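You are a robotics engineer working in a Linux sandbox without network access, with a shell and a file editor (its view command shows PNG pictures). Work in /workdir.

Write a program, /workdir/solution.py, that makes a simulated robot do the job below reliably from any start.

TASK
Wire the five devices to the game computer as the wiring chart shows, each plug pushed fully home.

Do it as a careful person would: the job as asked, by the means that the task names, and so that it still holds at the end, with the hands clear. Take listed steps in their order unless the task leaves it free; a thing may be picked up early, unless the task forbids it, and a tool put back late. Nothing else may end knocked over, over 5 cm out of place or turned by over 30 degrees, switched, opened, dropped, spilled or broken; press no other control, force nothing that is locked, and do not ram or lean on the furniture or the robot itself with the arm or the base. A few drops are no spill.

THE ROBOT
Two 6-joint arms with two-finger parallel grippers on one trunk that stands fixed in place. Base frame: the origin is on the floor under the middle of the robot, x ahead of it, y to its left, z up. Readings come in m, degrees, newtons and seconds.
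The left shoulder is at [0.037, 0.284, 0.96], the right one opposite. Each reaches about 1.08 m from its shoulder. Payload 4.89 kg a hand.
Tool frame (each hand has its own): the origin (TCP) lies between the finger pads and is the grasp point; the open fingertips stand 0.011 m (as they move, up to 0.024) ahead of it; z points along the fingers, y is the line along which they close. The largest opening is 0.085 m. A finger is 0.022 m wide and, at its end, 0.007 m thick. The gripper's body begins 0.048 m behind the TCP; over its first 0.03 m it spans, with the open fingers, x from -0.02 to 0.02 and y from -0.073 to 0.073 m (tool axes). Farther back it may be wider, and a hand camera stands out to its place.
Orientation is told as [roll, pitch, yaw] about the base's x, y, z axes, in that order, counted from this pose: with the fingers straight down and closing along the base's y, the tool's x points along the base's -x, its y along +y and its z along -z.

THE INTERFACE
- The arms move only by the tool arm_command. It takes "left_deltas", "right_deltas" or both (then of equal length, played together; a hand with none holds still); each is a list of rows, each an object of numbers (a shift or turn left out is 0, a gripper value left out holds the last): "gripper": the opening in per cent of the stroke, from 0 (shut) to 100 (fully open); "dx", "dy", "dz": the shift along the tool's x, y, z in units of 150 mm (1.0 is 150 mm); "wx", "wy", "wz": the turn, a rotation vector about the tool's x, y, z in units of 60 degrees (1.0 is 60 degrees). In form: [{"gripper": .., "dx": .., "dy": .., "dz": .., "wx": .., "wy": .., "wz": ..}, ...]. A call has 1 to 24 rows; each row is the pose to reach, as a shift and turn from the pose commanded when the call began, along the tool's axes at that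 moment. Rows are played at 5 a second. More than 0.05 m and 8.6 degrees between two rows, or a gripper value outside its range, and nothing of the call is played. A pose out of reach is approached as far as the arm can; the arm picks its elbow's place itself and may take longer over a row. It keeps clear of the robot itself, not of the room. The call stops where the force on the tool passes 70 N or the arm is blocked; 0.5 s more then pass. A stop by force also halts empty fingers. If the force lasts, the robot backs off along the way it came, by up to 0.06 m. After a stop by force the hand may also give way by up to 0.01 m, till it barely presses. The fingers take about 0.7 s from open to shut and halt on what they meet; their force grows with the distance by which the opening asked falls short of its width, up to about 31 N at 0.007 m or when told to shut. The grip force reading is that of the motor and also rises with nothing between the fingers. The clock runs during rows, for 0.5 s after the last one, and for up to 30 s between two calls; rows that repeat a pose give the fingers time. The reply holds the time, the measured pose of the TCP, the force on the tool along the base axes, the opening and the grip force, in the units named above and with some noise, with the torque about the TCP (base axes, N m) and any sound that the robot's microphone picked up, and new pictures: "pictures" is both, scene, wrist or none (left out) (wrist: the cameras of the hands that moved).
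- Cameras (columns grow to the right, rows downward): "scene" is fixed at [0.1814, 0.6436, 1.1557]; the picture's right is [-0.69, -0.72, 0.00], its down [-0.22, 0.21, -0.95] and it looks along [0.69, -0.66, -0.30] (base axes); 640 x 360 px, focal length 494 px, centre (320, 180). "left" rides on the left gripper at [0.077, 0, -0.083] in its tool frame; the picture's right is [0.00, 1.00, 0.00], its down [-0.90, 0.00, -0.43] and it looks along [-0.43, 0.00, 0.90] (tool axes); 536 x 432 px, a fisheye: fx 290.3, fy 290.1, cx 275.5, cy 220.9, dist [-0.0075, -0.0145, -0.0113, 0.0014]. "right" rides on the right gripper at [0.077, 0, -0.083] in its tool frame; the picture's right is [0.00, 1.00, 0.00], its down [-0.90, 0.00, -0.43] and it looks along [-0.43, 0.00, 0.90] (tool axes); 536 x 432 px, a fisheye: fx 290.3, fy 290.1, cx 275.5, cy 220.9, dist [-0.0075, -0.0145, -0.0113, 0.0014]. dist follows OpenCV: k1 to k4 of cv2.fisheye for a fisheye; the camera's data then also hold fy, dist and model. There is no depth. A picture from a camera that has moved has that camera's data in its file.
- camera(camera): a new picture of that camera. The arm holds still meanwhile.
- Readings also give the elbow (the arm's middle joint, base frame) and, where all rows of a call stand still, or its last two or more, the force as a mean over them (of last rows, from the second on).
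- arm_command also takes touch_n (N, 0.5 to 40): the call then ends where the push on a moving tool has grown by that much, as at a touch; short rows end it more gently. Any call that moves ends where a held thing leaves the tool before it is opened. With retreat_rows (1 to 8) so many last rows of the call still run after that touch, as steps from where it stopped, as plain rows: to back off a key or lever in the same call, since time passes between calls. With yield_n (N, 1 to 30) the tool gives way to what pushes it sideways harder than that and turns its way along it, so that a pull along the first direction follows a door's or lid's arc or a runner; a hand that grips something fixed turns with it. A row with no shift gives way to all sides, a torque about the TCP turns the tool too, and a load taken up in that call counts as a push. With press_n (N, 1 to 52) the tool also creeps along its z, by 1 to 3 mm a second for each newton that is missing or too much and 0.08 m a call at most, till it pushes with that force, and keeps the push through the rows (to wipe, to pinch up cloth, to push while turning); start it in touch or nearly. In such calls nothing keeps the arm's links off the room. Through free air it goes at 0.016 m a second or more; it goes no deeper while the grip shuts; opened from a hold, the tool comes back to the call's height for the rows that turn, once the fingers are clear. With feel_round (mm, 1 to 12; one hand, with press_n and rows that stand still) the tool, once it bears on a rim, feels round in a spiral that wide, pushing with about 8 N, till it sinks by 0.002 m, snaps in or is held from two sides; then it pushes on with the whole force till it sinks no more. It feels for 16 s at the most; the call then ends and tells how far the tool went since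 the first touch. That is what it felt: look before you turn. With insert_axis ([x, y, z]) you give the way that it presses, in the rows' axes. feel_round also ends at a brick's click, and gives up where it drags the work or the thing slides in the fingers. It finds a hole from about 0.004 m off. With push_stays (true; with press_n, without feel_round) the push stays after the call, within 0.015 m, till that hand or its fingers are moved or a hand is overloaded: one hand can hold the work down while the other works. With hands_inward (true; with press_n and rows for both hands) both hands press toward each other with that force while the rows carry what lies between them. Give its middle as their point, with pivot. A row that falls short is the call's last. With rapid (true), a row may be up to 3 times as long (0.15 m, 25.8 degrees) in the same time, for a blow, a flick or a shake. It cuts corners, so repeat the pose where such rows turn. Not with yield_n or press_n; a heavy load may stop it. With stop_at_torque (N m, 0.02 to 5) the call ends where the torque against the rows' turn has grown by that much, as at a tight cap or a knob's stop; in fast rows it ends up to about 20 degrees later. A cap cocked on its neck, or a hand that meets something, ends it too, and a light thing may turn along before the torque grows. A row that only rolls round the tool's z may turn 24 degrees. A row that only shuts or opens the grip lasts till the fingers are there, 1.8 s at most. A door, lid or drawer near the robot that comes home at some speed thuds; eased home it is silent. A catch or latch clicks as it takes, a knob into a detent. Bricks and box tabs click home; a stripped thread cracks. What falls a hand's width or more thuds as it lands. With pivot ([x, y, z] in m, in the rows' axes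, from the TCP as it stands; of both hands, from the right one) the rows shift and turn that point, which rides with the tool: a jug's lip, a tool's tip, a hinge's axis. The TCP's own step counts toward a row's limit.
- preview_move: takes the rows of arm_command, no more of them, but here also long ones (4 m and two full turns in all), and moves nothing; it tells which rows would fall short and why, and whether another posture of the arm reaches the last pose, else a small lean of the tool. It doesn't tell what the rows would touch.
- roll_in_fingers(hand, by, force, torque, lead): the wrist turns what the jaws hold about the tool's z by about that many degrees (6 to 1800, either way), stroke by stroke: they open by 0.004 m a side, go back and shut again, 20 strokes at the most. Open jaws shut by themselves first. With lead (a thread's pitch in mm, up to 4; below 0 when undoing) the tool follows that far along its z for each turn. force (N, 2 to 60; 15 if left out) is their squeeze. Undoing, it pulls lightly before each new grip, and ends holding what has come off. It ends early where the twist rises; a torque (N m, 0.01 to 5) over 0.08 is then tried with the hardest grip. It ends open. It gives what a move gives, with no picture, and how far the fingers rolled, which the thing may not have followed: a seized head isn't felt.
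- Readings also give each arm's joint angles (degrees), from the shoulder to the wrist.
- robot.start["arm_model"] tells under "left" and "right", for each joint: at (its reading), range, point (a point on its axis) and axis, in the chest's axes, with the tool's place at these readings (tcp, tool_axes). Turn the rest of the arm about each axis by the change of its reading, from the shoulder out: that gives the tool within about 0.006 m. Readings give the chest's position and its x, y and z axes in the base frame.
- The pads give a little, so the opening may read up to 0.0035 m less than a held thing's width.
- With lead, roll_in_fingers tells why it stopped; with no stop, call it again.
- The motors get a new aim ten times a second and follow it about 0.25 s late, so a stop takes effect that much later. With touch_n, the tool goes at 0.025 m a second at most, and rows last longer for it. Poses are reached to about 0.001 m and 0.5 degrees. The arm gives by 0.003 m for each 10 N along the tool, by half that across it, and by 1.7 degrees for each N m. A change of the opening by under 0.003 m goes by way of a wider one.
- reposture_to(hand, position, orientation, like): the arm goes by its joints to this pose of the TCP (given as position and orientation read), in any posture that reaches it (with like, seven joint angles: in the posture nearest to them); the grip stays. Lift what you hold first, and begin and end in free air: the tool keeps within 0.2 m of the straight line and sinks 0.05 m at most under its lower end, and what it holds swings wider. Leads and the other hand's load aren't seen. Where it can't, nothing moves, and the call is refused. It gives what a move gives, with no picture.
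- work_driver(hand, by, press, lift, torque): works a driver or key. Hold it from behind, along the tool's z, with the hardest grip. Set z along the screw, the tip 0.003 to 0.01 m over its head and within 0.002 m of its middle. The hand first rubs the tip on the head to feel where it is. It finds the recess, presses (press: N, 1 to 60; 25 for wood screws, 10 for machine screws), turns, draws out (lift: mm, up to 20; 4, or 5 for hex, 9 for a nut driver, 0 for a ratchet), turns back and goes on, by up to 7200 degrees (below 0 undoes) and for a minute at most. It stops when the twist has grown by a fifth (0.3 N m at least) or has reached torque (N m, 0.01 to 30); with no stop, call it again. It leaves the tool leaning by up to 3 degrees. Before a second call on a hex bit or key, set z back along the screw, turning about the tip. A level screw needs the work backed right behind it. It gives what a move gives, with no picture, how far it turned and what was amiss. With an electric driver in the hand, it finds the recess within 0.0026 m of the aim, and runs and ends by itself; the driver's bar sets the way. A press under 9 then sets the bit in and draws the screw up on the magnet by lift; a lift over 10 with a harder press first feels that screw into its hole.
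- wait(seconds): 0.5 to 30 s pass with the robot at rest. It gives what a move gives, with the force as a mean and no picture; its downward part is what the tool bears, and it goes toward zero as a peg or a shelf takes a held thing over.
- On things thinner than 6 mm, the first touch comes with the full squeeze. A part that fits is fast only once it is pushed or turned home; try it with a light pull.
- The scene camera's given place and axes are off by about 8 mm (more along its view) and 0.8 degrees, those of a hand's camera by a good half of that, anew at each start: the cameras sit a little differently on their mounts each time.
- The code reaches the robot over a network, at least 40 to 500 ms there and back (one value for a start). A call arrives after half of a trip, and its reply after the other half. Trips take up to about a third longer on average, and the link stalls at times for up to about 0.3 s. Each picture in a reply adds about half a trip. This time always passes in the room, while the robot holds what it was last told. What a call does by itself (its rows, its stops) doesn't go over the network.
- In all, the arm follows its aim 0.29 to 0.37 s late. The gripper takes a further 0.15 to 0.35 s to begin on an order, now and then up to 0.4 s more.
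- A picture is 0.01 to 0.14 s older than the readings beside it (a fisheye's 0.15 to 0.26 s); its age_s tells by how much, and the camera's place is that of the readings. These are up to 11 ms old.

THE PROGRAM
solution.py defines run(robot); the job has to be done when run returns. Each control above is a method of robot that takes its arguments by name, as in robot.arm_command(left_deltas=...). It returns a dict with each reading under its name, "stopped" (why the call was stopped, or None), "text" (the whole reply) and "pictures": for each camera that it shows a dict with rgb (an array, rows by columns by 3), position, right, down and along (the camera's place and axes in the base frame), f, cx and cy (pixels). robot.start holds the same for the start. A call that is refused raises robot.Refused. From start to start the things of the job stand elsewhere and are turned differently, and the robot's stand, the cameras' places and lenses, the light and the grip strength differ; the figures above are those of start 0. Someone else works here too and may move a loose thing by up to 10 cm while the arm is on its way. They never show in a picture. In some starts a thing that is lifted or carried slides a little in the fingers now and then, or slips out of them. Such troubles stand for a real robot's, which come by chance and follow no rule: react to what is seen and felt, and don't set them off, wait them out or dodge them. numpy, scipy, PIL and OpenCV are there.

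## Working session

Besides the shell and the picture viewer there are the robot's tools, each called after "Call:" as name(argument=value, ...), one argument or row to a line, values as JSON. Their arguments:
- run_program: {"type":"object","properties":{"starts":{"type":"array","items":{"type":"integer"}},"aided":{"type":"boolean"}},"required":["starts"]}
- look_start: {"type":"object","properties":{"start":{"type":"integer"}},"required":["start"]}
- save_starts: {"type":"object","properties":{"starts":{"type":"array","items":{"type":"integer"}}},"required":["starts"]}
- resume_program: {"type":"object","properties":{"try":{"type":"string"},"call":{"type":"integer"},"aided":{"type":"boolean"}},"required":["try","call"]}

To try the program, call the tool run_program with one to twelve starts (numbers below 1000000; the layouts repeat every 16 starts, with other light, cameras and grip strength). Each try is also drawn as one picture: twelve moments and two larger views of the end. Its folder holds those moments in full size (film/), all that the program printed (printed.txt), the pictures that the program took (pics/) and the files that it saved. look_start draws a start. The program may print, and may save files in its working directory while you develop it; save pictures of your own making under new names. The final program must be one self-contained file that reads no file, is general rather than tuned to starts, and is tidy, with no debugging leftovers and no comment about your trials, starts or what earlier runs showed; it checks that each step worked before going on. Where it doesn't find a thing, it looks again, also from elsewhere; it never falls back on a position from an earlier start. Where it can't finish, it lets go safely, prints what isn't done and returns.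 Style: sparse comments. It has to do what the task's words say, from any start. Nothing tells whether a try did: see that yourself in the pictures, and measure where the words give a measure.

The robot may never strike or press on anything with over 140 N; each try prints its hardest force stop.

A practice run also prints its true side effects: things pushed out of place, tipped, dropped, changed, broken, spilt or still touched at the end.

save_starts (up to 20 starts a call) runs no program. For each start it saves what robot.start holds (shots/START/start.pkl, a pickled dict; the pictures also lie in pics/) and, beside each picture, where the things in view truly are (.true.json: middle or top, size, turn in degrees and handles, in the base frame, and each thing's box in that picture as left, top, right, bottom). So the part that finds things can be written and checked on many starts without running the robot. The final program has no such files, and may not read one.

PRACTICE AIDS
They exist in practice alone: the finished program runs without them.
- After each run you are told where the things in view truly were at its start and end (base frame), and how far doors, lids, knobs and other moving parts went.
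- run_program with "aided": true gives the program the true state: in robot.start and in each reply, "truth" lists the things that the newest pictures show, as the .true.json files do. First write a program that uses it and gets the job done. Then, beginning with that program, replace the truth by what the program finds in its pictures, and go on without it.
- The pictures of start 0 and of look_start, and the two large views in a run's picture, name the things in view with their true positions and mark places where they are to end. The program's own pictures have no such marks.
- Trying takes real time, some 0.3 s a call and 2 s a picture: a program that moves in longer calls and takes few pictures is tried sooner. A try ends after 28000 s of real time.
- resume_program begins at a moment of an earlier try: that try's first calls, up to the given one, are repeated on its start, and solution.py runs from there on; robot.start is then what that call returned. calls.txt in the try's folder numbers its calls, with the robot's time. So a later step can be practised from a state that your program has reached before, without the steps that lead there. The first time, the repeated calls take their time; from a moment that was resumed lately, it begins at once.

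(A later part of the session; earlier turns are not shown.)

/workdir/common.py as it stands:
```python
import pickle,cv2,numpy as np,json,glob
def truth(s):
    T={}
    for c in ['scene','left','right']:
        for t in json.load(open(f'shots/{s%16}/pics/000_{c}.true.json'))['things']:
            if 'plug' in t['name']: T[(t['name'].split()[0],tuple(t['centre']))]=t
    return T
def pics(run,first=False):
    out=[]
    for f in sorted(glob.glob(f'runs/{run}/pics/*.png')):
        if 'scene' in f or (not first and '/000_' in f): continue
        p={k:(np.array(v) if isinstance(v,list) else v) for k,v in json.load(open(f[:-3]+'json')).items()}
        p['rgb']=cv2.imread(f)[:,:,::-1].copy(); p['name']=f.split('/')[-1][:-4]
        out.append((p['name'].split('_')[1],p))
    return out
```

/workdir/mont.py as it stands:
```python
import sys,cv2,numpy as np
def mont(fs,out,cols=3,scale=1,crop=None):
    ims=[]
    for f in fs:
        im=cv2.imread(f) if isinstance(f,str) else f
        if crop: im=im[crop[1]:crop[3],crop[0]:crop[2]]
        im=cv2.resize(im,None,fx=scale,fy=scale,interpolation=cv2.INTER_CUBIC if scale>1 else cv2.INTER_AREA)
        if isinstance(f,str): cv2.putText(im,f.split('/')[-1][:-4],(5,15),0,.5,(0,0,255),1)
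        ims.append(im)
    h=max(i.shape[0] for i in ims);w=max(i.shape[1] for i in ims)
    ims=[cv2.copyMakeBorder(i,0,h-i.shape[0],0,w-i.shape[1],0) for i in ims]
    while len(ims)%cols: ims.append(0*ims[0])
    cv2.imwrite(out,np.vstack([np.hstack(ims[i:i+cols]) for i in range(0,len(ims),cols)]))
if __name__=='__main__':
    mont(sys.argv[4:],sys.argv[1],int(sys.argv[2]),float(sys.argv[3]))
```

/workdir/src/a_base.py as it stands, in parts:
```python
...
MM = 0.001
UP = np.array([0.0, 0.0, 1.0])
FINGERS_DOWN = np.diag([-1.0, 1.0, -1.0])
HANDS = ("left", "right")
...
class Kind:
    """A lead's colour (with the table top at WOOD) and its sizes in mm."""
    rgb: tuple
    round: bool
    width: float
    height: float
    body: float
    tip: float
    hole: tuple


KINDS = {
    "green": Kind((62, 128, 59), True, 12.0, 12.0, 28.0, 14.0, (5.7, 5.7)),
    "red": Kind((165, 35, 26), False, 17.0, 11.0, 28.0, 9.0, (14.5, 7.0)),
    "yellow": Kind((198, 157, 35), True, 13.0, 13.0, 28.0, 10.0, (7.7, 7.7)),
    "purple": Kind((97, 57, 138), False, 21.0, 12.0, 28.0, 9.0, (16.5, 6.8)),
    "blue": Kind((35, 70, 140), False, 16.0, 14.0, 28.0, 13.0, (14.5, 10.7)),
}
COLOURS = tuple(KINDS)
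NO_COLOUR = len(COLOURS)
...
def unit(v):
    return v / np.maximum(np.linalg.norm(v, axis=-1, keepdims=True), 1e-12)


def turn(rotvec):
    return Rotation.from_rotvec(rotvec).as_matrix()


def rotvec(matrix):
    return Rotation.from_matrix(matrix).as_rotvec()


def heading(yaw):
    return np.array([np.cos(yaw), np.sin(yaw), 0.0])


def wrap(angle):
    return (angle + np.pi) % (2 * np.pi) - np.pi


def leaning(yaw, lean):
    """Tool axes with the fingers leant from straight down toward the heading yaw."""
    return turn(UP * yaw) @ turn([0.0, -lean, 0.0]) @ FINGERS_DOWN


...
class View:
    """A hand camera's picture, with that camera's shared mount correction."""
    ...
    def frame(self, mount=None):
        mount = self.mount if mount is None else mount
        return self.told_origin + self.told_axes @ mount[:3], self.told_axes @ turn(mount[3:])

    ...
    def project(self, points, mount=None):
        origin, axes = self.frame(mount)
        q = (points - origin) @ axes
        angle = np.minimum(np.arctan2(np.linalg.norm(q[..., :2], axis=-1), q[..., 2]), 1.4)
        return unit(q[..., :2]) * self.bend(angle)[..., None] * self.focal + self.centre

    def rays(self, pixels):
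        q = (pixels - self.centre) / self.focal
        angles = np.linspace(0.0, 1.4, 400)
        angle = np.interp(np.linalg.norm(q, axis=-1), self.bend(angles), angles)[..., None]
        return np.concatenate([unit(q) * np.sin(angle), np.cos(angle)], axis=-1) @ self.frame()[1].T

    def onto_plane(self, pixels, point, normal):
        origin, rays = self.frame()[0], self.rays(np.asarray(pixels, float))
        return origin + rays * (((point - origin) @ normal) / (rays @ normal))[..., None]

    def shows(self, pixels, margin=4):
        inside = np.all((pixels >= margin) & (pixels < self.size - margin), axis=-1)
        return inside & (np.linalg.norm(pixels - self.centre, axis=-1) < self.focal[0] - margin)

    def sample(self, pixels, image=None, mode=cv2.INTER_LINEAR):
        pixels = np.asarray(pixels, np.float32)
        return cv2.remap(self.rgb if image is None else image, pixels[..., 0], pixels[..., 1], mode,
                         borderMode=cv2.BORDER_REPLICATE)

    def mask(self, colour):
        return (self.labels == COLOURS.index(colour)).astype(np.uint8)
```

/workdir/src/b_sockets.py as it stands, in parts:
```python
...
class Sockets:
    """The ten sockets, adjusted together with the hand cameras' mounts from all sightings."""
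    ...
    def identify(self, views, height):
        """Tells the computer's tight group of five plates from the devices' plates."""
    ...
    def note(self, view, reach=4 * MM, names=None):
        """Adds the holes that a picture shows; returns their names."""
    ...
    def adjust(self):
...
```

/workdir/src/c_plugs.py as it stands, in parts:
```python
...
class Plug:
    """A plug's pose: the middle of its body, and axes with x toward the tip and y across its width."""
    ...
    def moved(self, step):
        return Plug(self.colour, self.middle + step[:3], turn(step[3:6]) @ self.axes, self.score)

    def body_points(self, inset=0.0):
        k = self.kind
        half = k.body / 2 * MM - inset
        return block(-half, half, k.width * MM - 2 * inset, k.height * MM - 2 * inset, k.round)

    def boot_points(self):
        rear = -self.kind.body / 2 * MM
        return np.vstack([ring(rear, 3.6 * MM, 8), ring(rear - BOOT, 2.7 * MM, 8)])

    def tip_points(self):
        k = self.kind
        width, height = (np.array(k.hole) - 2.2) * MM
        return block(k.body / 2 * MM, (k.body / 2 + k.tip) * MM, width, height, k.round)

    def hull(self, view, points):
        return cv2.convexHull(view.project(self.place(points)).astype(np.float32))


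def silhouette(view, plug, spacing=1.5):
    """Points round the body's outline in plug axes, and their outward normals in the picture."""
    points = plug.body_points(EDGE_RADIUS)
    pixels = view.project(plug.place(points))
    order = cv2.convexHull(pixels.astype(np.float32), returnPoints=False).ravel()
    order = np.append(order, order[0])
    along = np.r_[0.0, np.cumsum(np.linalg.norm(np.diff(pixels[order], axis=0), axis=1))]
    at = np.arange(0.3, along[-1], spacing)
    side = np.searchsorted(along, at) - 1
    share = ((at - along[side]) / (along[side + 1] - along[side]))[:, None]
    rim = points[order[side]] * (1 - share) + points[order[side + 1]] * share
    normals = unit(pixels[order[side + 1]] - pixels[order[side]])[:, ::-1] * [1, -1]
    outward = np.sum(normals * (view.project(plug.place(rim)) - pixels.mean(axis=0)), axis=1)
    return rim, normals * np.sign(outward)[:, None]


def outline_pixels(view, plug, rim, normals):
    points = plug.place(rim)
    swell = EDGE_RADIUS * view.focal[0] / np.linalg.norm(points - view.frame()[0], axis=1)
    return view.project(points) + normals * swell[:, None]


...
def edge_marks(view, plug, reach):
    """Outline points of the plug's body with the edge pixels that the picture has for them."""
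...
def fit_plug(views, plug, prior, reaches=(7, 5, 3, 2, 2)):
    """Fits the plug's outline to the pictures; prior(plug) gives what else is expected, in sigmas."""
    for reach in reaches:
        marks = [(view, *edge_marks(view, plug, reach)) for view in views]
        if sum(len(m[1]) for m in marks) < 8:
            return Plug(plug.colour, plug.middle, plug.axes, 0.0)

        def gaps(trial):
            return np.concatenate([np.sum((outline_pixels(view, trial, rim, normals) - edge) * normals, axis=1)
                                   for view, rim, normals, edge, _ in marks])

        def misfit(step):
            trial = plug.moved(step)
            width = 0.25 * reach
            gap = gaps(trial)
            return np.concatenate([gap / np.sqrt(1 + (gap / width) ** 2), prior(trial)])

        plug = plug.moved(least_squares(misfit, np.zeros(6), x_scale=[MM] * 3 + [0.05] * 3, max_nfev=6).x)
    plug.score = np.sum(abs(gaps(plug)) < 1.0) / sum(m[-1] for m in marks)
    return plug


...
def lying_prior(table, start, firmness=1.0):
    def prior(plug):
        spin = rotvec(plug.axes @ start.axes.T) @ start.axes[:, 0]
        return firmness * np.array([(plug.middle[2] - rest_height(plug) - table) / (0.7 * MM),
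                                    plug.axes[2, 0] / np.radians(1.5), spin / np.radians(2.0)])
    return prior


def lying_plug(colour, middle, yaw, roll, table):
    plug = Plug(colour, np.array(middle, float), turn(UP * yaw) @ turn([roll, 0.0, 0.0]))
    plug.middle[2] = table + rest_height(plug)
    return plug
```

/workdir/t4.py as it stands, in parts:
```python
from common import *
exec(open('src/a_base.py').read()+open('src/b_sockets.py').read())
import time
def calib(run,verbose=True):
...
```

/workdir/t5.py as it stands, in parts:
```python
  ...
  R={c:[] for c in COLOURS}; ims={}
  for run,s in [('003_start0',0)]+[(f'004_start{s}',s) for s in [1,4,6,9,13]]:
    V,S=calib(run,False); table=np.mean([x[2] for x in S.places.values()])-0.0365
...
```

View /workdir/v/a.png

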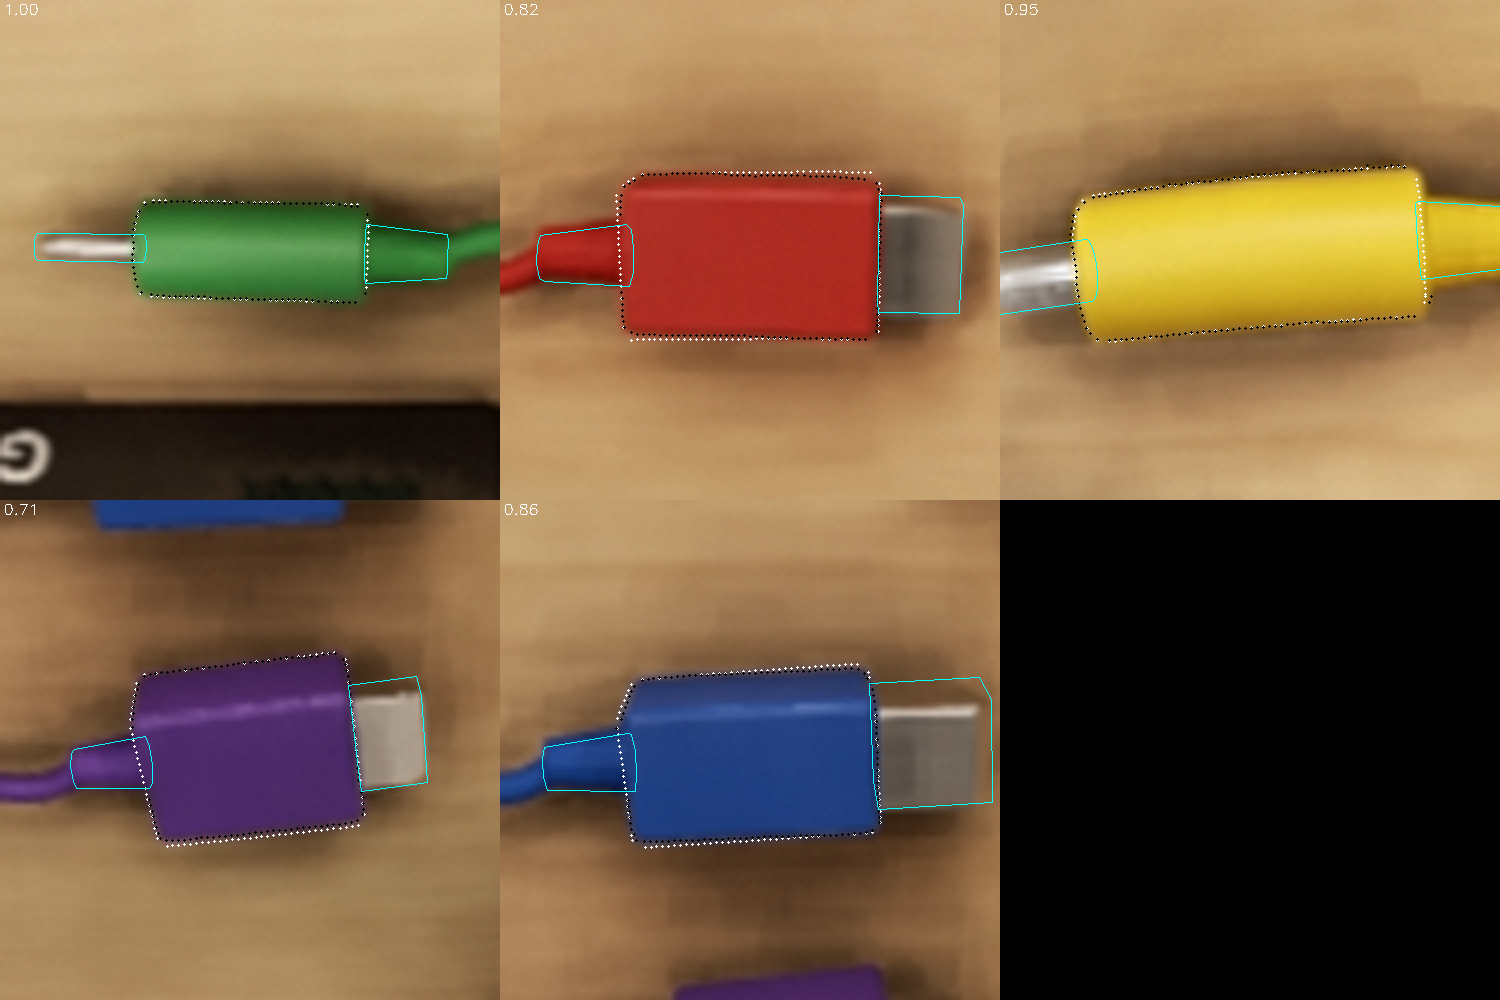

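```bash
cd /workdir; sed -i 's/^EDGE_RADIUS = .*//; s/plug.body_points(EDGE_RADIUS)/plug.body_points(plug.kind.bevel * MM)/; s/swell = EDGE_RADIUS \*/swell = plug.kind.bevel * MM */' src/c_plugs.py
python3 - <<'E'
s=open('src/a_base.py').read()
s=s.replace("    tip: float\n","    bevel: float\n    tip: float\n").replace("28.0, ","28.0, 1.0, ")
s=s.replace("13.0, (14.5","13.0, (14.5")
open('src/a_base.py','w').write(s)
E
cat > t6.py <<'E'
from t5 import *
import t5
D={c:[] for c in COLOURS}
for run,s in [('003_start0',0)]+[(f'004_start{s}',s) for s in [1,4,6,9,13]]:
    V,S=calib(run,False); table=np.mean([x[2] for x in S.places.values()])-0.0365
    for (c,x),t in truth(s).items():
        yaw=np.radians(t['yaw']+90)
        for v in V:
            p0=lying_plug(c,np.array(x)+heading(yaw)*(10-KINDS[c].tip)/2*MM,yaw,0,table)
            u=v.project(p0.middle); d=np.linalg.norm(p0.middle-v.frame()[0])
            if d>0.2 or not v.shows(u,50) or u[1]>280: continue
            p=fit_plug([v],p0,lying_prior(table,p0,3),(12,7,5,3,2,2))
            if p.score>.4: D[c].append((v,p,p0,table,edge_marks(v,p,2)))
for c in COLOURS:
    k0=KINDS[c]
    def f(x):
        KINDS[c]=dataclasses.replace(k0,width=x[0],height=x[0] if k0.round else x[1],bevel=x[2],body=x[3])
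        out=[]
        for i,(v,p,p0,table,(rim,n,e,_)) in enumerate(D[c]):
            q=p.moved(x[4+6*i:][:6]/1000); k=KINDS[c]
            r=rim*(np.array([k.body,k.width,k.height])-2*k.bevel)/(np.array([k0.body,k0.width,k0.height])-2*k0.bevel)
            out+=[np.sum((outline_pixels(v,q,r,n)-e)*n,1),lying_prior(table,p0,1)(q)]
        return np.concatenate(out+[[(x[1]-k0.height)*3]])
    r=least_squares(f,np.r_[k0.width,k0.height,k0.bevel,k0.body,np.zeros(6*len(D[c]))],loss='soft_l1',f_scale=.3,max_nfev=15)
    print(c,len(D[c]),r.x[:4].round(2),np.median(abs(r.fun)).round(2))
V,S=calib('003_start0',False)
ims=[]
for i,yc in [(0,.17),(1,-.22)]:
    v=V[i]; z,y=np.mgrid[0.88:0.73:-.0005,yc+.2:yc-.26:-.0005]
    im=np.clip(v.sample(v.project(np.stack([0*y+.8895,y,z],-1))),0,255).astype(np.uint8)[:,:,::-1].copy()
    for h in range(0,140,20): cv2.line(im,(0,280-2*h),(1000,280-2*h),(255,0,255)); cv2.putText(im,str(h),(0,278-2*h),0,.4,(255,0,255))
    for j in range(0,920,100): cv2.putText(im,'|%d'%round((yc+.2)*1000-j/2),(j,296),0,.4,(255,0,0))
    ims.append(im)
mont(ims,'v/a.png',1)
for s in range(16):
    st=pickle.load(open(f'shots/{s}/start.pkl','rb'))
    o=[]
    for h in HANDS:
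        v=View(h,st['pictures'][h],np.zeros(6))
        for c in COLOURS:
            n,parts,stats,mid=cv2.connectedComponentsWithStats(v.mask(c))
            for k in range(1,n):
                x=v.onto_plane(mid[k],UP*.776,UP)
                if c=='yellow' and stats[k,4]>20 and .81<x[0]<.93: o.append('%.3f,%.3f'%tuple(x[:2]))
    print(s,o)
E
python3 t6.py
```

```text
green 6 [11.85 12.    1.24 28.22] 0.09
red 12 [16.6  10.98  1.33 27.66] 0.08
yellow 7 [12.87 13.    1.52 28.63] 0.13
purple 7 [20.85 12.06  1.6  27.83] 0.08
blue 7 [15.78 13.94  1.56 27.76] 0.07
0 ['0.813,0.149', '0.823,0.323', '0.867,0.033', '0.873,0.236', '0.888,0.120', '0.835,0.200', '0.836,0.281', '0.898,0.133', '0.897,-0.059']
1 ['0.884,0.082', '0.881,0.283', '0.887,0.253']
2 ['0.844,-0.128', '0.844,0.063', '0.836,0.063']
3 ['0.895,0.114', '0.891,0.112', '0.891,-0.073']
4 ['0.830,-0.075', '0.831,0.117', '0.839,0.124', '0.839,-0.063']
5 ['0.838,0.074', '0.838,0.263', '0.838,0.271', '0.840,0.069', '0.890,-0.162', '0.899,-0.119']
6 ['0.844,-0.131', '0.843,0.061', '0.840,0.076', '0.842,-0.118']
7 ['0.899,0.111', '0.890,0.109', '0.892,-0.082']
8 ['0.834,0.167', '0.840,0.180', '0.830,0.082', '0.840,-0.000', '0.852,-0.282', '0.904,-0.209', '0.913,-0.148']
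9 ['0.887,0.116', '0.894,0.126', '0.894,-0.065']
10 ['0.822,0.208', '0.823,0.091', '0.844,0.365', '0.896,-0.033', '0.895,0.161', '0.820,0.240', '0.883,0.167', '0.881,-0.021', '0.930,-0.190']
11 ['0.839,0.077', '0.837,0.275', '0.848,0.269', '0.840,0.184', '0.847,0.080', '0.852,-0.186', '0.881,-0.110', '0.886,-0.088', '0.884,-0.064']
12 ['0.832,-0.058', '0.832,0.124', '0.834,0.106', '0.836,-0.078']
13 ['0.846,-0.139', '0.843,0.066', '0.923,0.246', '0.831,0.069']
14 ['0.817,0.219', '0.835,0.272', '0.840,0.268']
15 ['0.895,0.170', '0.897,0.182', '0.897,-0.008']
```

View /workdir/v/a.png

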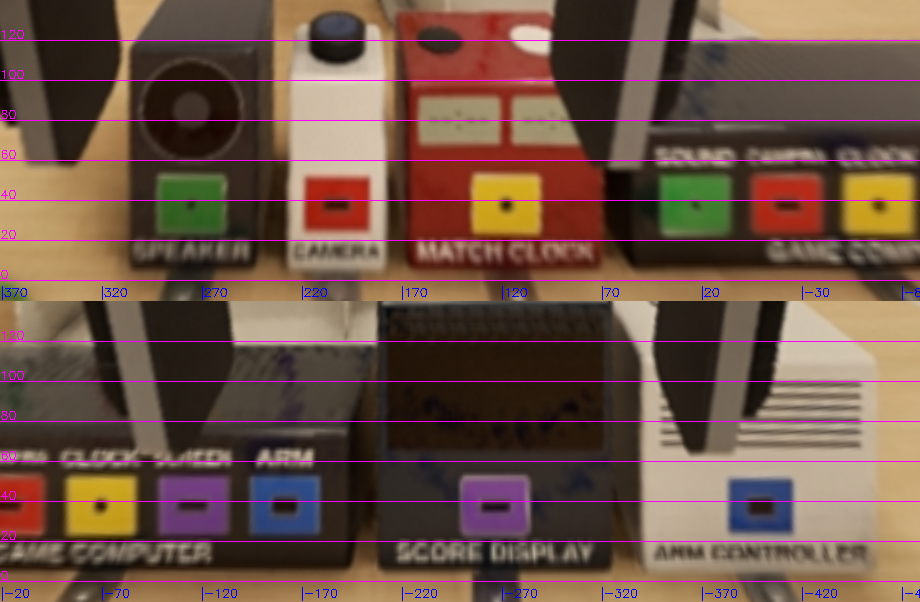

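```bash
cd /workdir; python3 - <<'E'
import re
s=open('src/a_base.py').read()
a=s.index('KINDS = {'); b=s.index('COLOURS =')
s=s[:a]+'''KINDS = {
    "green": Kind((62, 128, 59), True, 11.9, 11.9, 28.1, 1.2, 14.0, (5.7, 5.7)),
    "red": Kind((165, 35, 26), False, 16.7, 10.9, 27.8, 1.4, 9.0, (14.5, 7.0)),
    "yellow": Kind((198, 157, 35), True, 12.9, 12.9, 28.2, 1.2, 10.0, (7.7, 7.7)),
    "purple": Kind((97, 57, 138), False, 20.8, 11.9, 27.8, 1.5, 9.0, (16.5, 6.8)),
    "blue": Kind((35, 70, 140), False, 15.8, 13.9, 27.8, 1.5, 13.0, (14.5, 10.7)),
}
'''+s[b:]
open('src/a_base.py','w').write(s)
E
cat >> src/c_plugs.py <<'E'
def likeness(view, plug):
    """How well the plug's body and boot cover its colour in the picture, up to 1."""
    body, boot = plug.hull(view, plug.body_points(0.3 * MM)), plug.hull(view, plug.boot_points())
    margin = max(2, round(2.5 * MM * view.focal[0] / np.linalg.norm(plug.middle - view.frame()[0])))
    both = np.vstack([body, boot]).reshape(-1, 2)
    if not view.shows(body.reshape(-1, 2), 1).all():
        return 0.0
    low = np.maximum(both.min(axis=0).astype(int) - margin - 1, 0)
    high = np.minimum(both.max(axis=0).astype(int) + margin + 2, view.size)
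    own = view.labels[low[1]:high[1], low[0]:high[0]] == COLOURS.index(plug.colour)

    def drawn(hull):
        return cv2.fillConvexPoly(np.zeros(own.shape, np.uint8), np.round((hull - low) * 8).astype(np.int32), 1, shift=3)

    body, boot = drawn(body), drawn(boot)
    halo = cv2.dilate(body, cv2.getStructuringElement(cv2.MORPH_ELLIPSE, (2 * margin + 1,) * 2)) > (body | boot)
    tail = boot > body
    return ((own & (body > 0)).sum() + 2 * (own & tail).sum() - 1.5 * (own & halo).sum()) / (body.sum() + 2 * tail.sum())


def plug_blobs(view, colour, table):
    """Where this colour is thicker than a cord, taken as lying on the table."""
    mask = cv2.morphologyEx(view.mask(colour), cv2.MORPH_CLOSE, np.ones((3, 3), np.uint8))
    depth = cv2.distanceTransform(mask, cv2.DIST_L2, 5)
    pixels = np.argwhere(depth > 2)[:, ::-1]
    pixels = pixels[view.rays(pixels)[:, 2] < -0.25]
    places = view.onto_plane(pixels, UP * (table + 6 * MM), UP)
    scale = np.linalg.norm(places - view.frame()[0], axis=1) / view.focal[0]
    thick = (depth[pixels[:, 1], pixels[:, 0]] - 0.5) * scale > 3.7 * MM
    core = np.zeros_like(mask)
    core[pixels[thick, 1], pixels[thick, 0]] = 1
    count, parts = cv2.connectedComponents(core)
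    part = parts[pixels[:, 1], pixels[:, 0]]
    blobs = [places[part == k] for k in range(1, count)]
    return [b.mean(axis=0) for b in blobs if len(b) >= 4 and np.ptp(b, axis=0).max() < 0.06]


def read_plug(view, colour, middle, table):
    """The best reading of a plug lying near middle."""
    rolls = (0.0,) if KINDS[colour].round else (0.0, np.pi / 2)
    readings = []
    for roll in rolls:
        guesses = [lying_plug(colour, middle + heading(yaw) * 1.5 * MM, yaw, roll, table)
                   for yaw in np.radians(np.arange(0, 360, 15))]
        guesses.sort(key=lambda guess: -likeness(view, guess))
        other_way = next(g for g in guesses if g.axes[:, 0] @ guesses[0].axes[:, 0] < 0.5)
        for guess in (guesses[0], other_way):
            plug = fit_plug([view], guess, lying_prior(table, guess), (6, 4, 2))
            plug.score = 0.7 * likeness(view, plug) + 0.3 * plug.score - (0.04 if roll else 0.0)
            readings.append(plug)
    return max(readings, key=lambda plug: plug.score)


E
cat > t7.py <<'E'
from t5 import *
for run,s in [('003_start0',0)]+[(f'004_start{s}',s) for s in [1,4,6,9,13]]:
    V,S=calib(run,False); table=np.mean([x[2] for x in S.places.values()])-0.037
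    face=np.mean([x[0] for x in S.places.values()]); T=truth(s); E=[];t0=time.time()
    for iv,v in enumerate(V):
        for c in COLOURS:
            for b in plug_blobs(v,c,table):
                if b[0]>face and abs(b[1]-S.places['yellow','computer'][1])<.42 or b[0]>face+.1 or np.linalg.norm(b-v.frame()[0])>.42: continue
                p=read_plug(v,c,b,table)
                k=min([k for k in T if k[0]==c],key=lambda k:np.linalg.norm(k[1]-b)); yaw=np.radians(T[k]['yaw']+90)
                e=(p.middle-k[1]-heading(yaw)*(10-KINDS[c].tip)/2*MM)*1000; dy=np.degrees(wrap(p.yaw-yaw))
                if np.linalg.norm(e)>5 or abs(dy)>6 or abs(p.axes[2,2])<.9 or p.score<.75:
                    if p.score>.5: print('  ',iv,c,'%.2f'%p.score,e.round(0),'%.0f'%dy,'%.2f'%p.axes[2,2],v.project(b).round(),'d%.2f'%np.linalg.norm(b-v.frame()[0]))
                else: E.append([*e,dy,p.score])
    print(run,len(E),np.mean(E,0).round(2),np.std(E,0).round(2),'%.1f s'%(time.time()-t0))
E
python3 t7.py
```

```text
   5 purple 0.70 [ 1. -2.  0.] 2 1.00 [ 77. 259.] d0.25
   5 blue 0.51 [ 1. -8. -0.] -0 1.00 [ 31. 232.] d0.25
   6 yellow 0.84 [2. 0. 1.] 177 1.00 [188. 324.] d0.25
   6 purple 0.56 [-0. -1. -0.] -1 1.00 [292. 346.] d0.28
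   8 green 0.82 [ 2. -3. -0.] 7 1.00 [ 36. 346.] d0.35
   14 green 0.74 [-0.  4. -0.] 3 1.00 [230. 353.] d0.30
   14 red 0.61 [-1.  1.  0.] 1 1.00 [302. 345.] d0.26
003_start0 52 [ 0.71 -0.07  0.35  0.31  0.91] [0.92 1.08 0.43 1.13 0.05] 10.8 s
   1 green 0.86 [-0.  5. -2.] 4 1.00 [392. 195.] d0.39
   5 blue 0.50 [ 3.  1. -2.] -24 1.00 [524. 177.] d0.26
004_start1 22 [-0.08  1.13 -2.11 -0.1   0.9 ] [0.58 1.19 0.27 1.07 0.04] 4.0 s
   0 green 0.93 [ 1.  4. -5.] -1 1.00 [316. 131.] d0.31
   0 red 0.94 [ 1.  3. -4.] -0 1.00 [291. 103.] d0.29
   0 yellow 0.89 [-0.  4. -4.] 0 1.00 [281.  17.] d0.26
   1 green 0.98 [ 1.  5. -5.] -1 1.00 [301. 136.] d0.30
   1 red 0.92 [ 0.  5. -4.] -0 1.00 [276. 106.] d0.28
   1 yellow 0.88 [-0.  4. -4.] -0 1.00 [267.  42.] d0.26
   1 purple 0.88 [-0.  4. -5.] 0 1.00 [110.  58.] d0.30
   1 blue 0.92 [ 1.  5. -5.] -0 1.00 [224. 139.] d0.31
   2 green 0.96 [ 1.  5. -5.] -1 1.00 [249. 136.] d0.31
   2 red 0.92 [ 0.  4. -4.] 0 1.00 [221. 107.] d0.29
   2 yellow 0.93 [ 0.  4. -4.] 0 1.00 [205.  45.] d0.27
   2 purple 0.84 [ 0.  4. -5.] 1 1.00 [71. 70.] d0.34
   2 blue 0.91 [ 1.  4. -5.] 0 1.00 [176. 140.] d0.32
   3 red 0.78 [ 0.  5. -4.] -0 1.00 [514. 135.] d0.42
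   3 purple 0.94 [ 0.  6. -5.] -1 1.00 [436.  55.] d0.30
   3 purple 0.91 [ 1.  2. -5.] 4 1.00 [109. 159.] d0.37
   3 blue 0.90 [ 0.  4. -5.] -1 1.00 [155.  83.] d0.29
   3 blue 0.88 [ 1.  6. -5.] -3 1.00 [477. 153.] d0.39
   4 green 0.94 [ 2.  1. -5.] -0 1.00 [ 37. 167.] d0.25
   5 green 0.92 [ 2.  6. -5.] -1 1.00 [519. 174.] d0.25
   5 blue 0.94 [ 1.  6. -4.] -0 1.00 [441. 167.] d0.20
004_start4 0 nan nan 4.6 s
   0 green 0.90 [-6. -5.  2.] 0 1.00 [96. 49.] d0.29
   0 red 0.87 [-5. -2.  3.] 1 1.00 [198. 115.] d0.28
   0 yellow 0.84 [-5. -2.  3.] 0 1.00 [96. 90.] d0.31
   1 green 0.89 [-5. -2.  2.] 2 1.00 [84. 36.] d0.30
   1 green 0.96 [-5.  1.  3.] 0 1.00 [476.  58.] d0.32
   1 red 0.88 [-5. -1.  3.] 1 1.00 [186. 116.] d0.29
   1 red 0.86 [-5.  0.  3.] -1 1.00 [505. 138.] d0.40
   1 yellow 0.95 [-6. -2.  3.] 1 1.00 [88. 80.] d0.32
   1 yellow 0.87 [-5.  0.  3.] 1 1.00 [457.  91.] d0.32
   1 purple 0.84 [-5. -2.  3.] 3 1.00 [ 94. 157.] d0.37
   1 blue 0.81 [-4. -2.  3.] 3 1.00 [112. 121.] d0.33
   2 green 0.97 [-6.  1.  2.] 0 1.00 [437.  42.] d0.28
   2 red 0.89 [-5. -2.  3.] 1 1.00 [133. 119.] d0.31
   2 red 0.87 [-5. -0.  3.] -0 1.00 [478. 130.] d0.36
   2 yellow 0.91 [-5.  1.  3.] 1 1.00 [417.  80.] d0.29
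   2 yellow 0.90 [-6. -3.  3.] 0 1.00 [48. 89.] d0.35
   2 purple 0.82 [-5. -3.  3.] 3 1.00 [ 59. 160.] d0.40
   2 blue 0.76 [-4. -3.  3.] 2 1.00 [ 70. 126.] d0.35
   3 green 0.95 [-5.  1.  2.] 1 1.00 [422.  16.] d0.28
   3 red 0.81 [-5.  0.  3.] -0 1.00 [468. 125.] d0.35
   3 yellow 0.86 [-6. -0.  3.] 0 1.00 [404.  61.] d0.28
   3 purple 0.93 [-5. -0.  2.] 0 1.00 [359. 143.] d0.31
   3 blue 0.91 [-5. -0.  3.] 0 1.00 [409. 111.] d0.31
   3 blue 0.83 [-5. -2.  3.] 3 1.00 [ 85. 166.] d0.39
   4 red 0.95 [-5. -0.  3.] 1 1.00 [433. 126.] d0.16
   4 yellow 0.91 [-5. -1.  3.] 1 1.00 [221.  24.] d0.12
   5 red 0.92 [-5.  0.  3.] 1 1.00 [399. 108.] d0.15
   5 purple 0.91 [-5. -1.  3.] 1 1.00 [162. 166.] d0.17
   5 blue 0.96 [-4. -1.  3.] 0 1.00 [230.  93.] d0.14
004_start6 0 nan nan 4.8 s
004_start9 28 [-1.11  0.01 -0.16  0.43  0.9 ] [0.7  1.45 0.29 1.02 0.05] 5.2 s
   1 yellow 0.53 [  43. -161.    1.] 150 1.00 [433. 115.] d0.32
   1 yellow 0.55 [  42. -138.    1.] -174 1.00 [446. 121.] d0.33
   2 yellow 0.50 [  39. -131.    1.] -173 1.00 [408. 118.] d0.31
   5 yellow 0.64 [-2.  2.  1.] 3 1.00 [499.  65.] d0.17
004_start13 22 [-3.02 -0.14  0.66  0.67  0.88] [0.4  1.22 0.25 1.37 0.05] 5.7 s
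numpy/_core/fromnumeric.py:3860: RuntimeWarning: Mean of empty slice.
  return _methods._mean(a, axis=axis, dtype=dtype,
numpy/_core/_methods.py:144: RuntimeWarning: invalid value encountered in scalar divide
  ret = ret.dtype.type(ret / rcount)
numpy/_core/_methods.py:222: RuntimeWarning: Degrees of freedom <= 0 for slice
  ret = _var(a, axis=axis, dtype=dtype, out=out, ddof=ddof,
numpy/_core/_methods.py:180: RuntimeWarning: invalid value encountered in divide
  arrmean = um.true_divide(arrmean, div, out=arrmean,
numpy/_core/_methods.py:214: RuntimeWarning: invalid value encountered in scalar divide
  ret = ret.dtype.type(ret / rcount)
```

```bash
cd /workdir; cat > src/d_rig.py <<'E'
CAMERA_PLACE = np.array([0.077, 0.0, -0.083])
CAMERA_LOOK = unit(np.array([-0.4325, 0.0, 0.9016]))
STROKE = 0.085


@dataclass
class Pose:
    place: np.ndarray
    axes: np.ndarray

    def shifted(self, by):
        return Pose(self.place + by, self.axes)

    def to_base(self, points):
        return self.place + points @ self.axes.T

    def angles(self):
        return Rotation.from_matrix(self.axes @ FINGERS_DOWN).as_euler("xyz")

    @staticmethod
    def from_angles(place, angles):
        return Pose(np.array(place, float), Rotation.from_euler("xyz", angles).as_matrix() @ FINGERS_DOWN)

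    @staticmethod
    def looking_at(target, distance, axes):
        return Pose(target - axes @ (CAMERA_PLACE + distance * CAMERA_LOOK), axes)


def steps_between(start, goal, step):
    swing = np.linalg.norm(goal.angles() - start.angles())
    return max(np.linalg.norm(goal.place - start.place) / step, swing / np.radians(7.0))


def between(start, goal, count):
    """Poses from start to goal; going by angles, the wrist never turns across its stop."""
    a, b = start.angles(), goal.angles()
    return [Pose.from_angles(start.place + (goal.place - start.place) * s, a + (b - a) * s)
            for s in np.arange(1, count + 1) / count]


def row(start, goal):
    shift = start.axes.T @ (goal.place - start.place) / 0.15
    swing = rotvec(start.axes.T @ goal.axes) / np.radians(60.0)
    return dict(zip(("dx", "dy", "dz", "wx", "wy", "wz"), map(float, np.r_[shift, swing])))


class Rig:
    """The two arms, moved by poses in the base frame."""

    def __init__(self, robot):
        self.robot = robot
        self.state = dict(robot.start)
        self.mounts = {hand: np.zeros(6) for hand in HANDS}
        self.aim = {hand: self.pose(hand) for hand in HANDS}

    def pose(self, hand):
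        return Pose.from_angles(self.state[hand + "_position"], np.radians(self.state[hand + "_orientation"]))

    def width(self, hand):
        return self.state[hand + "_grip_width"]

    def play(self, paths, opening=None, look=False, **options):
        """One call through the given poses; returns the views, if asked for."""
        grip = {} if opening is None else {"gripper": float(np.clip(100 * opening / STROKE, 0, 100))}
        rows = {hand + "_deltas": [{**row(self.aim[hand], pose), **grip} for pose in path]
                for hand, path in paths.items()}
        reply = self.robot.arm_command(**rows, **options, pictures="wrist" if look else "none")
        self.state.update(reply)
        for hand, path in paths.items():
            now = self.pose(hand)
            strayed = steps_between(now, path[-1], 0.04) > 0.2
            self.aim[hand] = now if options or reply["stopped"] or strayed else path[-1]
        return {hand: View(hand, reply["pictures"][hand], self.mounts[hand]) for hand in paths} if look else {}

    def follow(self, paths, opening=None, look=False):
        hold = 3 if look else 0
        count = max(len(path) for path in paths.values()) + hold
        paths = {hand: path + path[-1:] * (count - len(path)) for hand, path in paths.items()}
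        cuts = np.linspace(0, count, -(-count // 24) + 1).astype(int)
        for first, last in zip(cuts, cuts[1:]):
            views = self.play({h: path[first:last] for h, path in paths.items()}, opening, look and last == count)
        return views

    def route(self, hand, goals, step=0.04):
        path, start = [], self.aim[hand]
        for goal in goals:
            path += between(start, goal, int(steps_between(start, goal, step)) + 1)
            start = goal
        return path

    def go(self, hand, *goals, opening=None, look=False, step=0.04):
        return self.follow({hand: self.route(hand, goals, step)}, opening, look).get(hand)

    def look(self, hand):
        return View(hand, self.robot.camera(camera=hand)["pictures"][hand], self.mounts[hand])

    def grip(self, hand, opening):
        self.play({hand: [self.aim[hand]]}, opening)


E
cat > src/dbg.py <<'E'
import sys, time, pickle
_LOG = open('out.txt', 'w', buffering=1)
def log(*a): print(*a, file=_LOG)
def mm(x): return np.round(np.asarray(x) * 1000, 1).tolist()
def dg(x): return np.round(np.degrees(x), 1).tolist()
_N = [0]
def draw(v, pl, name, scale=4, r=60):
    c = np.clip(v.project(pl.middle), 0, 535); x0, y0 = int(c[0]) - r, int(c[1]) - r
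    im = cv2.getRectSubPix(np.clip(v.rgb, 0, 255).astype(np.uint8)[:, :, ::-1].copy(), (2 * r + 1, 2 * r + 1), (x0 + r, min(y0 + r, 431)))
    im = cv2.resize(im, None, fx=scale, fy=scale, interpolation=cv2.INTER_CUBIC)
    f = lambda u: np.round((np.asarray(u).reshape(-1, 2) - (x0, y0) + .5) * scale - .5).astype(np.int32)
    rim, n = silhouette(v, pl)
    for u in f(outline_pixels(v, pl, rim, n)): cv2.circle(im, tuple(u.tolist()), 1, (255, 255, 255), -1)
    for u in f(edge_marks(v, pl, 2)[2]): cv2.circle(im, tuple(u.tolist()), 1, (0, 0, 0), -1)
    for P in (pl.boot_points(), pl.tip_points()): cv2.polylines(im, [f(pl.hull(v, P))], True, (255, 255, 0), 1)
    cv2.putText(im, '%.2f' % pl.score, (3, 30), 0, .5, (255, 255, 255), 1)
    _N[0] += 1
    cv2.imwrite('d%03d_%s.png' % (_N[0], name), im)


E
cat > src/x1.py <<'E'
def run(robot):
    rig=Rig(robot); rad=np.radians
    S=Sockets(rig.mounts); V=[]
    for yl,yr in ((.33,-.02),(.03,-.32)):
        V+=rig.follow({h:rig.route(h,[Pose(np.array([.70,y,.96]),leaning(0,rad(20)))]) for h,y in zip(HANDS,(yl,yr))},look=True).values()
    assert S.identify(V,.777)
    T={'left':S.places['yellow','device'],'right':S.places['blue','computer']}
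    for yaw,lean,roll in ((45,15,0),(0,45,0),(-45,15,0),(0,0,0)):
        W=rig.follow({h:rig.route(h,[Pose.looking_at(T[h]+(-.03,0.03 if h=='left' else -.03,0),.27,leaning(rad(yaw),rad(lean)))]) for h in HANDS},look=True).values()
        for v in W: log(len(S.note(v,10*MM)))
        V+=W; S.adjust(); log([mm(m) for m in rig.mounts.values()],mm(S.places['yellow','computer']))
    for v in V: log(v.hand,' '.join('%.1f,%.1f'%tuple(v.project(S.places[n])-u) for w,n,u in S.sightings if w is v))
    table=np.mean([x[2] for x in S.places.values()])-.0375
    # gripper portraits
    rig.go('right',Pose.looking_at(np.array([.6,.12,.95]),.28,leaning(rad(90),rad(64.4))).shifted(np.array([0,-.1,0])))
    rig.go('left',Pose(np.array([.6,.12,.88]),leaning(0,0)),opening=.02)
    rig.go('right',Pose.looking_at(np.array([.6,.12,.95]),.28,leaning(rad(90),rad(64.4))),look=True); log(rig.state['left_position'])
    rig.go('left',Pose(np.array([.6,.12,.88]),leaning(rad(-90),0)),opening=.02); rig.look('right'); log(rig.state['left_position'])
    rig.grip('left',.045); rig.look('right')
    rig.go('right',Pose(np.array([.55,-.4,1.0]),leaning(0,0)))
    c='red'; h='left'
    found=[read_plug(v,c,b,table) for v in V[:4] for b in plug_blobs(v,c,table) if b[0]<.82]
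    found=[p for p in found if p.score>.7]
    for end,sgn in (('device',1),('computer',-1)):
        p=max(found,key=lambda p:sgn*p.middle[1]); log('plug',mm(p.middle),dg(p.yaw))
        def grasp(p):
            R=leaning(p.yaw,rad(15)); corner=p.middle-heading(p.yaw)*.013; corner[2]=table+.001
            return Pose(corner-R@np.array([.011,0,.024]),R)
        if end=='computer':
            v=rig.go(h,Pose(np.array([.76,.05,.93]),leaning(0,rad(5))),look=True,opening=.085)
            p=max([read_plug(v,c,b,table) for b in plug_blobs(v,c,table) if b[0]<.86 and b[1]<.15],key=lambda p:p.score); draw(v,p,'again')
        g=grasp(p)
        v=rig.go(h,g.shifted(UP*.12),g.shifted(UP*.04),opening=.04,look=True)
        p=fit_plug([v],p,lying_prior(table,p),(12,7,5,3,2)); draw(v,p,'hover'); log('hover',mm(p.middle),dg(p.yaw),p.score)
        g=grasp(p)
        v=rig.go(h,g,step=.015,look=True); log(rig.state[h+'_force'],mm(rig.pose(h).place-g.place))
        p=fit_plug([v],p,lying_prior(table,p)); draw(v,p,'down'); log('down',mm(p.middle),dg(p.yaw),p.score)
        rig.grip(h,0); log(rig.state[h+'_force'],rig.width(h),rig.state[h+'_grip_force'])
        t=rig.pose(h); held=Plug(c,t.axes.T@(p.middle-t.place),t.axes.T@p.axes)
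        def measure(v,held,name):
            t=rig.pose(h); p0=Plug(c,t.to_base(held.middle),t.axes@held.axes)
            def prior(p): return np.r_[(p.middle-p0.middle)/.004,rotvec(p.axes@p0.axes.T)@p0.axes/rad([2,8,2])]
            p=fit_plug([v],p0,prior,(10,7,5,3,2,2)); draw(v,p,name)
            held=Plug(c,t.axes.T@(p.middle-t.place),t.axes.T@p.axes)
            log(name,'held',mm(held.middle),dg(rotvec((leaning(0,rad(15))@held.axes))),'tip',mm(p.tip-S.places[c,end]),round(p.score,2),rig.state[h+'_force'])
            return held
        log('table held',mm(held.middle))
        held=measure(rig.look(h),held,'shut')
        def at(held,gap):
            R=turn(UP*S.yaw)@held.axes.T
            return Pose(S.places[c,end]-heading(S.yaw)*gap-R@held.tip,R)
        a=at(held,.03)
        v=rig.go(h,g.shifted(UP*.07),a.shifted(UP*.04),a,look=True,step=.025); held=measure(v,held,'stand')
        v=rig.go(h,at(held,.004),look=True,step=.01); measure(v,held,'near')
        ax=(rig.aim[h].axes.T@heading(S.yaw)).tolist()
        v=rig.play({h:[rig.aim[h]]*5},look=True,press_n=20,feel_round=3,insert_axis=ax)[h]
        log(rig.state['text']); t=rig.pose(h); log('tip',mm(t.to_base(held.tip)-S.places[c,end])); measure(v,held,'in')
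        rig.grip(h,KINDS[c].width*MM+.012); log(rig.state['text'][:300])
        v=rig.go(h,rig.aim[h].shifted(-rig.aim[h].axes[:,2]*.04),look=True)
        rig.go(h,rig.aim[h].shifted(np.array([-.03,0,.08])))
    rig.go(h,Pose(np.array([.74,.13,.92]),leaning(0,rad(10))),look=True,opening=.085)
E
cat src/a_base.py src/b_sockets.py src/c_plugs.py src/d_rig.py src/dbg.py src/x1.py > solution.py
```

```text
(no output)
```

Call:
run_program(
  starts=[0],
)

```text
start 0: the program ran to its end; ended at 101 s after 37 calls; force stops 0; side effects: none; picture: runs/006_start0/film.png
truly, at the start (base frame, m): green lead middle [0.854, 0.208, 0.743]; green plug middle [0.852, 0.021, 0.746], turned 176.0 degrees; green plug middle [0.877, 0.396, 0.746], turned -4.0 degrees; red lead middle [0.794, 0.183, 0.743]; red plug middle [0.784, -0.002, 0.745], turned 177.0 degrees; red plug middle [0.803, 0.369, 0.745], turned -3.0 degrees; yellow lead middle [0.712, 0.095, 0.743]; yellow plug middle [0.725, -0.09, 0.746], turned -176.0 degrees; yellow plug middle [0.699, 0.28, 0.746], turned 4.0 degrees; purple lead middle [0.838, -0.31, 0.743]; purple plug middle [0.812, -0.126, 0.746], turned 8.0 degrees; purple plug middle [0.864, -0.494, 0.746], turned -172.0 degrees; blue lead middle [0.777, -0.316, 0.743]; blue plug middle [0.768, -0.128, 0.747], turned 3.0 degrees; blue plug middle [0.785, -0.503, 0.747], turned -177.0 degrees
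truly, at the end (base frame, m): green lead middle [0.854, 0.208, 0.743]; green plug middle [0.852, 0.021, 0.746], turned 176.0 degrees; green plug middle [0.877, 0.396, 0.746], turned -4.0 degrees; red lead middle [0.793, 0.09, 0.761]; red plug middle [0.875, -0.024, 0.777], turned -90.0 degrees; red plug middle [0.875, 0.202, 0.776], turned -90.0 degrees; yellow lead middle [0.712, 0.095, 0.743]; yellow plug middle [0.725, -0.09, 0.747], turned -176.0 degrees; yellow plug middle [0.699, 0.28, 0.747], turned 4.0 degrees; purple lead middle [0.838, -0.31, 0.743]; purple plug middle [0.812, -0.126, 0.746], turned 8.0 degrees; purple plug middle [0.864, -0.494, 0.746], turned -172.0 degrees; blue lead middle [0.777, -0.316, 0.743]; blue plug middle [0.768, -0.128, 0.747], turned 3.0 degrees; blue plug middle [0.785, -0.503, 0.747], turned -177.0 degrees; wiring chart middle [1.143, -0.004, 0.926], turned -80.0 degrees
```

```bash
cd /workdir; cat runs/006_start0/out.txt | grep -v -E "^(right_|chest|left_joint|left_elbow|left joints)" | cut -c1-260; ls runs/006_start0/pics/*.png | tr '\n' ' ' | sed 's#runs/006_start0/pics/##g'
```

```text
5
4
[[0.4, 3.8, -0.1, -0.7, -2.8, 7.9], [-4.6, -2.0, 0.7, -2.7, -8.8, -2.6]] [889.1, -69.8, 779.0]
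6
7
[[0.3, 2.6, 1.8, 0.4, -2.7, 7.8], [-5.4, -4.2, 2.7, -4.0, -7.6, -3.1]] [889.4, -70.0, 776.4]
3
6
[[-0.7, 2.0, 2.0, -1.9, -1.2, 7.5], [-5.7, -4.0, 3.2, -4.3, -7.2, -3.0]] [889.7, -70.1, 776.4]
3
5
[[-0.6, 1.9, 1.9, -2.2, -1.5, 7.3], [-5.8, -3.8, 3.0, -4.1, -7.0, -3.1]] [889.6, -70.1, 776.6]
left -0.1,-0.0 0.3,-0.0 -0.2,-0.1 0.2,-0.1 -0.1,-0.1 0.2,-0.2
right 0.1,-0.1 0.0,0.1 0.1,-0.0 -0.1,-0.1 0.1,-0.0 0.0,-0.0 -0.0,-0.0 -0.1,0.0 0.0,0.0 -0.1,-0.1
left 0.2,-0.0 -0.2,0.1 0.2,-0.1 -0.0,0.2 0.1,0.0 -0.0,0.0 0.0,-0.0 -0.0,0.0 -0.0,-0.0
right -0.1,-0.1 0.1,0.1 0.0,0.0 -0.3,0.1 0.1,0.0 0.4,0.1 0.1,-0.0 0.3,0.1
left -0.2,0.0 -0.1,-0.2 -0.3,0.1 -0.1,-0.3 -0.1,0.1
right 0.3,0.2 -0.0,-0.1 0.1,0.1 -0.1,-0.0
left 0.2,0.4 -0.1,0.3 0.2,0.5 0.1,0.2 0.2,0.4 0.3,0.1
right 0.0,-0.1 -0.1,-0.3 0.0,-0.2 -0.0,-0.4 -0.2,-0.3 -0.1,-0.3 -0.0,-0.1
left 0.0,-0.1 -0.1,-0.1 -0.1,0.0
right -0.2,0.0 -0.0,-0.0 -0.1,-0.0 -0.1,0.0 -0.1,0.2 -0.1,0.1
left -0.1,-0.3 -0.0,-0.3 -0.2,-0.5
right -0.1,0.2 -0.0,0.3 -0.1,0.3 0.2,0.2 -0.0,0.2
[0.6006, 0.1214, 0.8783]
[0.6001, 0.1204, 0.8799]
plug [804.9, 372.0, 744.5] 86.8
hover [803.1, 370.0, 744.6] 87.1 1.0
[-0.5, 0.3, 0.0] [-0.8, -0.3, -0.6]
down [803.2, 370.6, 744.5] 87.5 0.989247311827957
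[0.3, -0.1, 2.3] 0.0172 31.2
table held [-3.6, -0.9, 23.4]
shut held [-1.3, 0.4, 19.9] [-0.4, 2.4, 0.9] tip [-87.8, 188.0, -30.1] 0.92 [0.3, -0.1, 2.3]
stand held [-2.3, 0.3, 20.8] [-1.2, 1.4, -0.3] tip [-29.2, -0.6, 1.1] 0.81 [-0.4, -0.4, -0.5]
near held [-2.8, 0.1, 21.1] [-1.4, 0.4, -0.8] tip [-4.2, -0.2, 0.9] 0.8 [-0.1, -0.3, -0.3]
time: 63.2
left_position: [0.8688, 0.2013, 0.7976]
left_orientation: [1.6, -12.5, 0.0]
left_force: [-3.0, -0.5, 2.2]
left_mean force: [-7.47, 0.32, 1.17]
left_torque: [0.01, -0.06, -0.06]
left_grip_width: 0.0168
left_grip_force: 30.4
the left tool went since the first touch: [0.0077, -0.0001, 0.0017]
heard: snap
stopped in row 5 (left hand): it sank and bears again, or is held from two sides; the commanded pose is now the measured one
tip [8.2, 0.0, -0.0]
in held [-6.8, 0.5, 15.4] [-1.3, -3.8, 0.1] tip [11.5, 0.2, 8.3] 0.69 [-3.0, -0.5, 2.2]
time: 64.8
left_position: [0.8688, 0.2014, 0.7976]
left_orientation: [1.6, -12.6, 0.0]
left_force: [-0.9, 0.6, 0.2]
left_mean force: [-0.17, -0.04, 0.23]
left_torque: [-0.03, -0.03, 0.0]
left_grip_width: 0.0287
left_grip_force: 0.1
left_elb
plug [785.4, -4.1, 744.5] -92.0
hover [792.6, -45.3, 744.7] -49.7 0.9642857142857143
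[-0.1, 0.8, 0.7] [1.4, -1.0, -0.3]
down [792.8, -45.4, 745.0] -50.8 0.8041237113402062
[0.3, 0.2, 0.3] 0.0171 31.3
table held [-1.4, -0.2, 22.2]
shut held [-0.1, 0.3, 20.3] [0.1, 1.3, -0.3] tip [-82.7, -37.1, -30.7] 0.79 [0.3, 0.2, 0.3]
stand held [-0.3, 0.3, 20.8] [-0.3, 0.7, -0.5] tip [-29.4, -0.1, 0.6] 0.76 [0.2, -0.4, 0.3]
near held [-0.5, 0.6, 20.8] [-0.5, 0.8, -0.9] tip [-2.8, -0.0, 0.1] 0.79 [-0.5, 1.2, 0.1]
time: 93.2
left_position: [0.8717, -0.0238, 0.7981]
left_orientation: [-0.9, -11.7, 0.5]
left_force: [-2.3, -0.5, 0.5]
left_mean force: [-7.39, -0.63, 0.47]
left_torque: [0.02, 0.02, -0.03]
left_grip_width: 0.0171
left_grip_force: 30.9
the left tool went since the first touch: [0.0077, 0.0008, 0.0015]
heard: snap
stopped in row 5 (left hand): it sank and bears again, or is held from two sides; the commanded pose is now the measured one
tip [9.5, 0.2, -0.5]
in held [4.0, 0.3, 10.1] [-0.5, -22.3, -0.8] tip [1.9, 0.4, 18.2] 0.56 [-2.3, -0.5, 0.5]
time: 95.3
left_position: [0.8719, -0.0237, 0.7969]
left_orientation: [-0.9, -11.7, 0.6]
left_force: [-0.9, 0.5, 0.2]
left_mean force: [-0.23, -0.01, 0.21]
left_torque: [0.0, 0.02, -0.01]
left_grip_width: 0.0293
left_grip_force: 0.1
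left_
000_left.png 000_right.png 000_scene.png 001_left.png 001_right.png 002_left.png 002_right.png 004_left.png 004_right.png 005_left.png 005_right.png 007_left.png 007_right.png 008_left.png 008_right.png 013_right.png 016_right.png 018_right.png 023_left.png 024_left.png 027_left.png 028_left.png 030_left.png 031_left.png 034_left.png 036_left.png 038_left.png 039_left.png 042_left.png 043_left.png 045_left.png 046_left.png 049_left.png 052_left.png 
```

```bash
cd /workdir/runs/006_start0; python3 ../../mont.py ../../v/a.png 4 0.75 pics/{023,030,034,036,038,045,049,052}_left.png d00{3,4,6}*.png d011*.png; cd ../..; cat > t8.py <<'E'
from common import *
exec(open('src/a_base.py').read())
from mont import mont
P=[p for h,p in pics('006_start0') if p['name'] in ('013_right','016_right','018_right')]
m=np.array([-5.8,-3.8,3.0,-4.1,-7.0,-3.1])/1000; ims=[]
for p,c in zip(P,[(.6006,.1214,.8783),(.6001,.1204,.8799),(.6001,.1204,.8799)]):
    v=View('right',p,m); v.rgb=p['rgb'].astype(np.float32)
    z,x=np.mgrid[.21:-.01:-.0004,-.12:.08:.0004] if not ims else np.mgrid[.21:-.01:-.0004,-.09:.09:.0004]
    im=(np.clip(v.sample(v.project(np.stack([x+c[0],0*x+c[1],z+c[2]-.024],-1)))/255,0,1)**.6*255).astype(np.uint8)[:,:,::-1].copy()
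    for h in range(0,210,20): cv2.line(im,(0,int((210-h)*2.5)),(1000,int((210-h)*2.5)),(255,0,255)); cv2.putText(im,str(h),(0,int((210-h)*2.5)-2),0,.4,(255,0,255))
    for j in range(-120,100,20):
        u=int((j-x[0,0]*1000)*2.5); cv2.line(im,(u,0),(u,600),(255,128,0)); cv2.putText(im,str(j),(u+2,545),0,.4,(255,0,0))
    ims.append(im)
mont(ims,'v/b.png',3)
E
python3 t8.py
```

```text
(no output)
```

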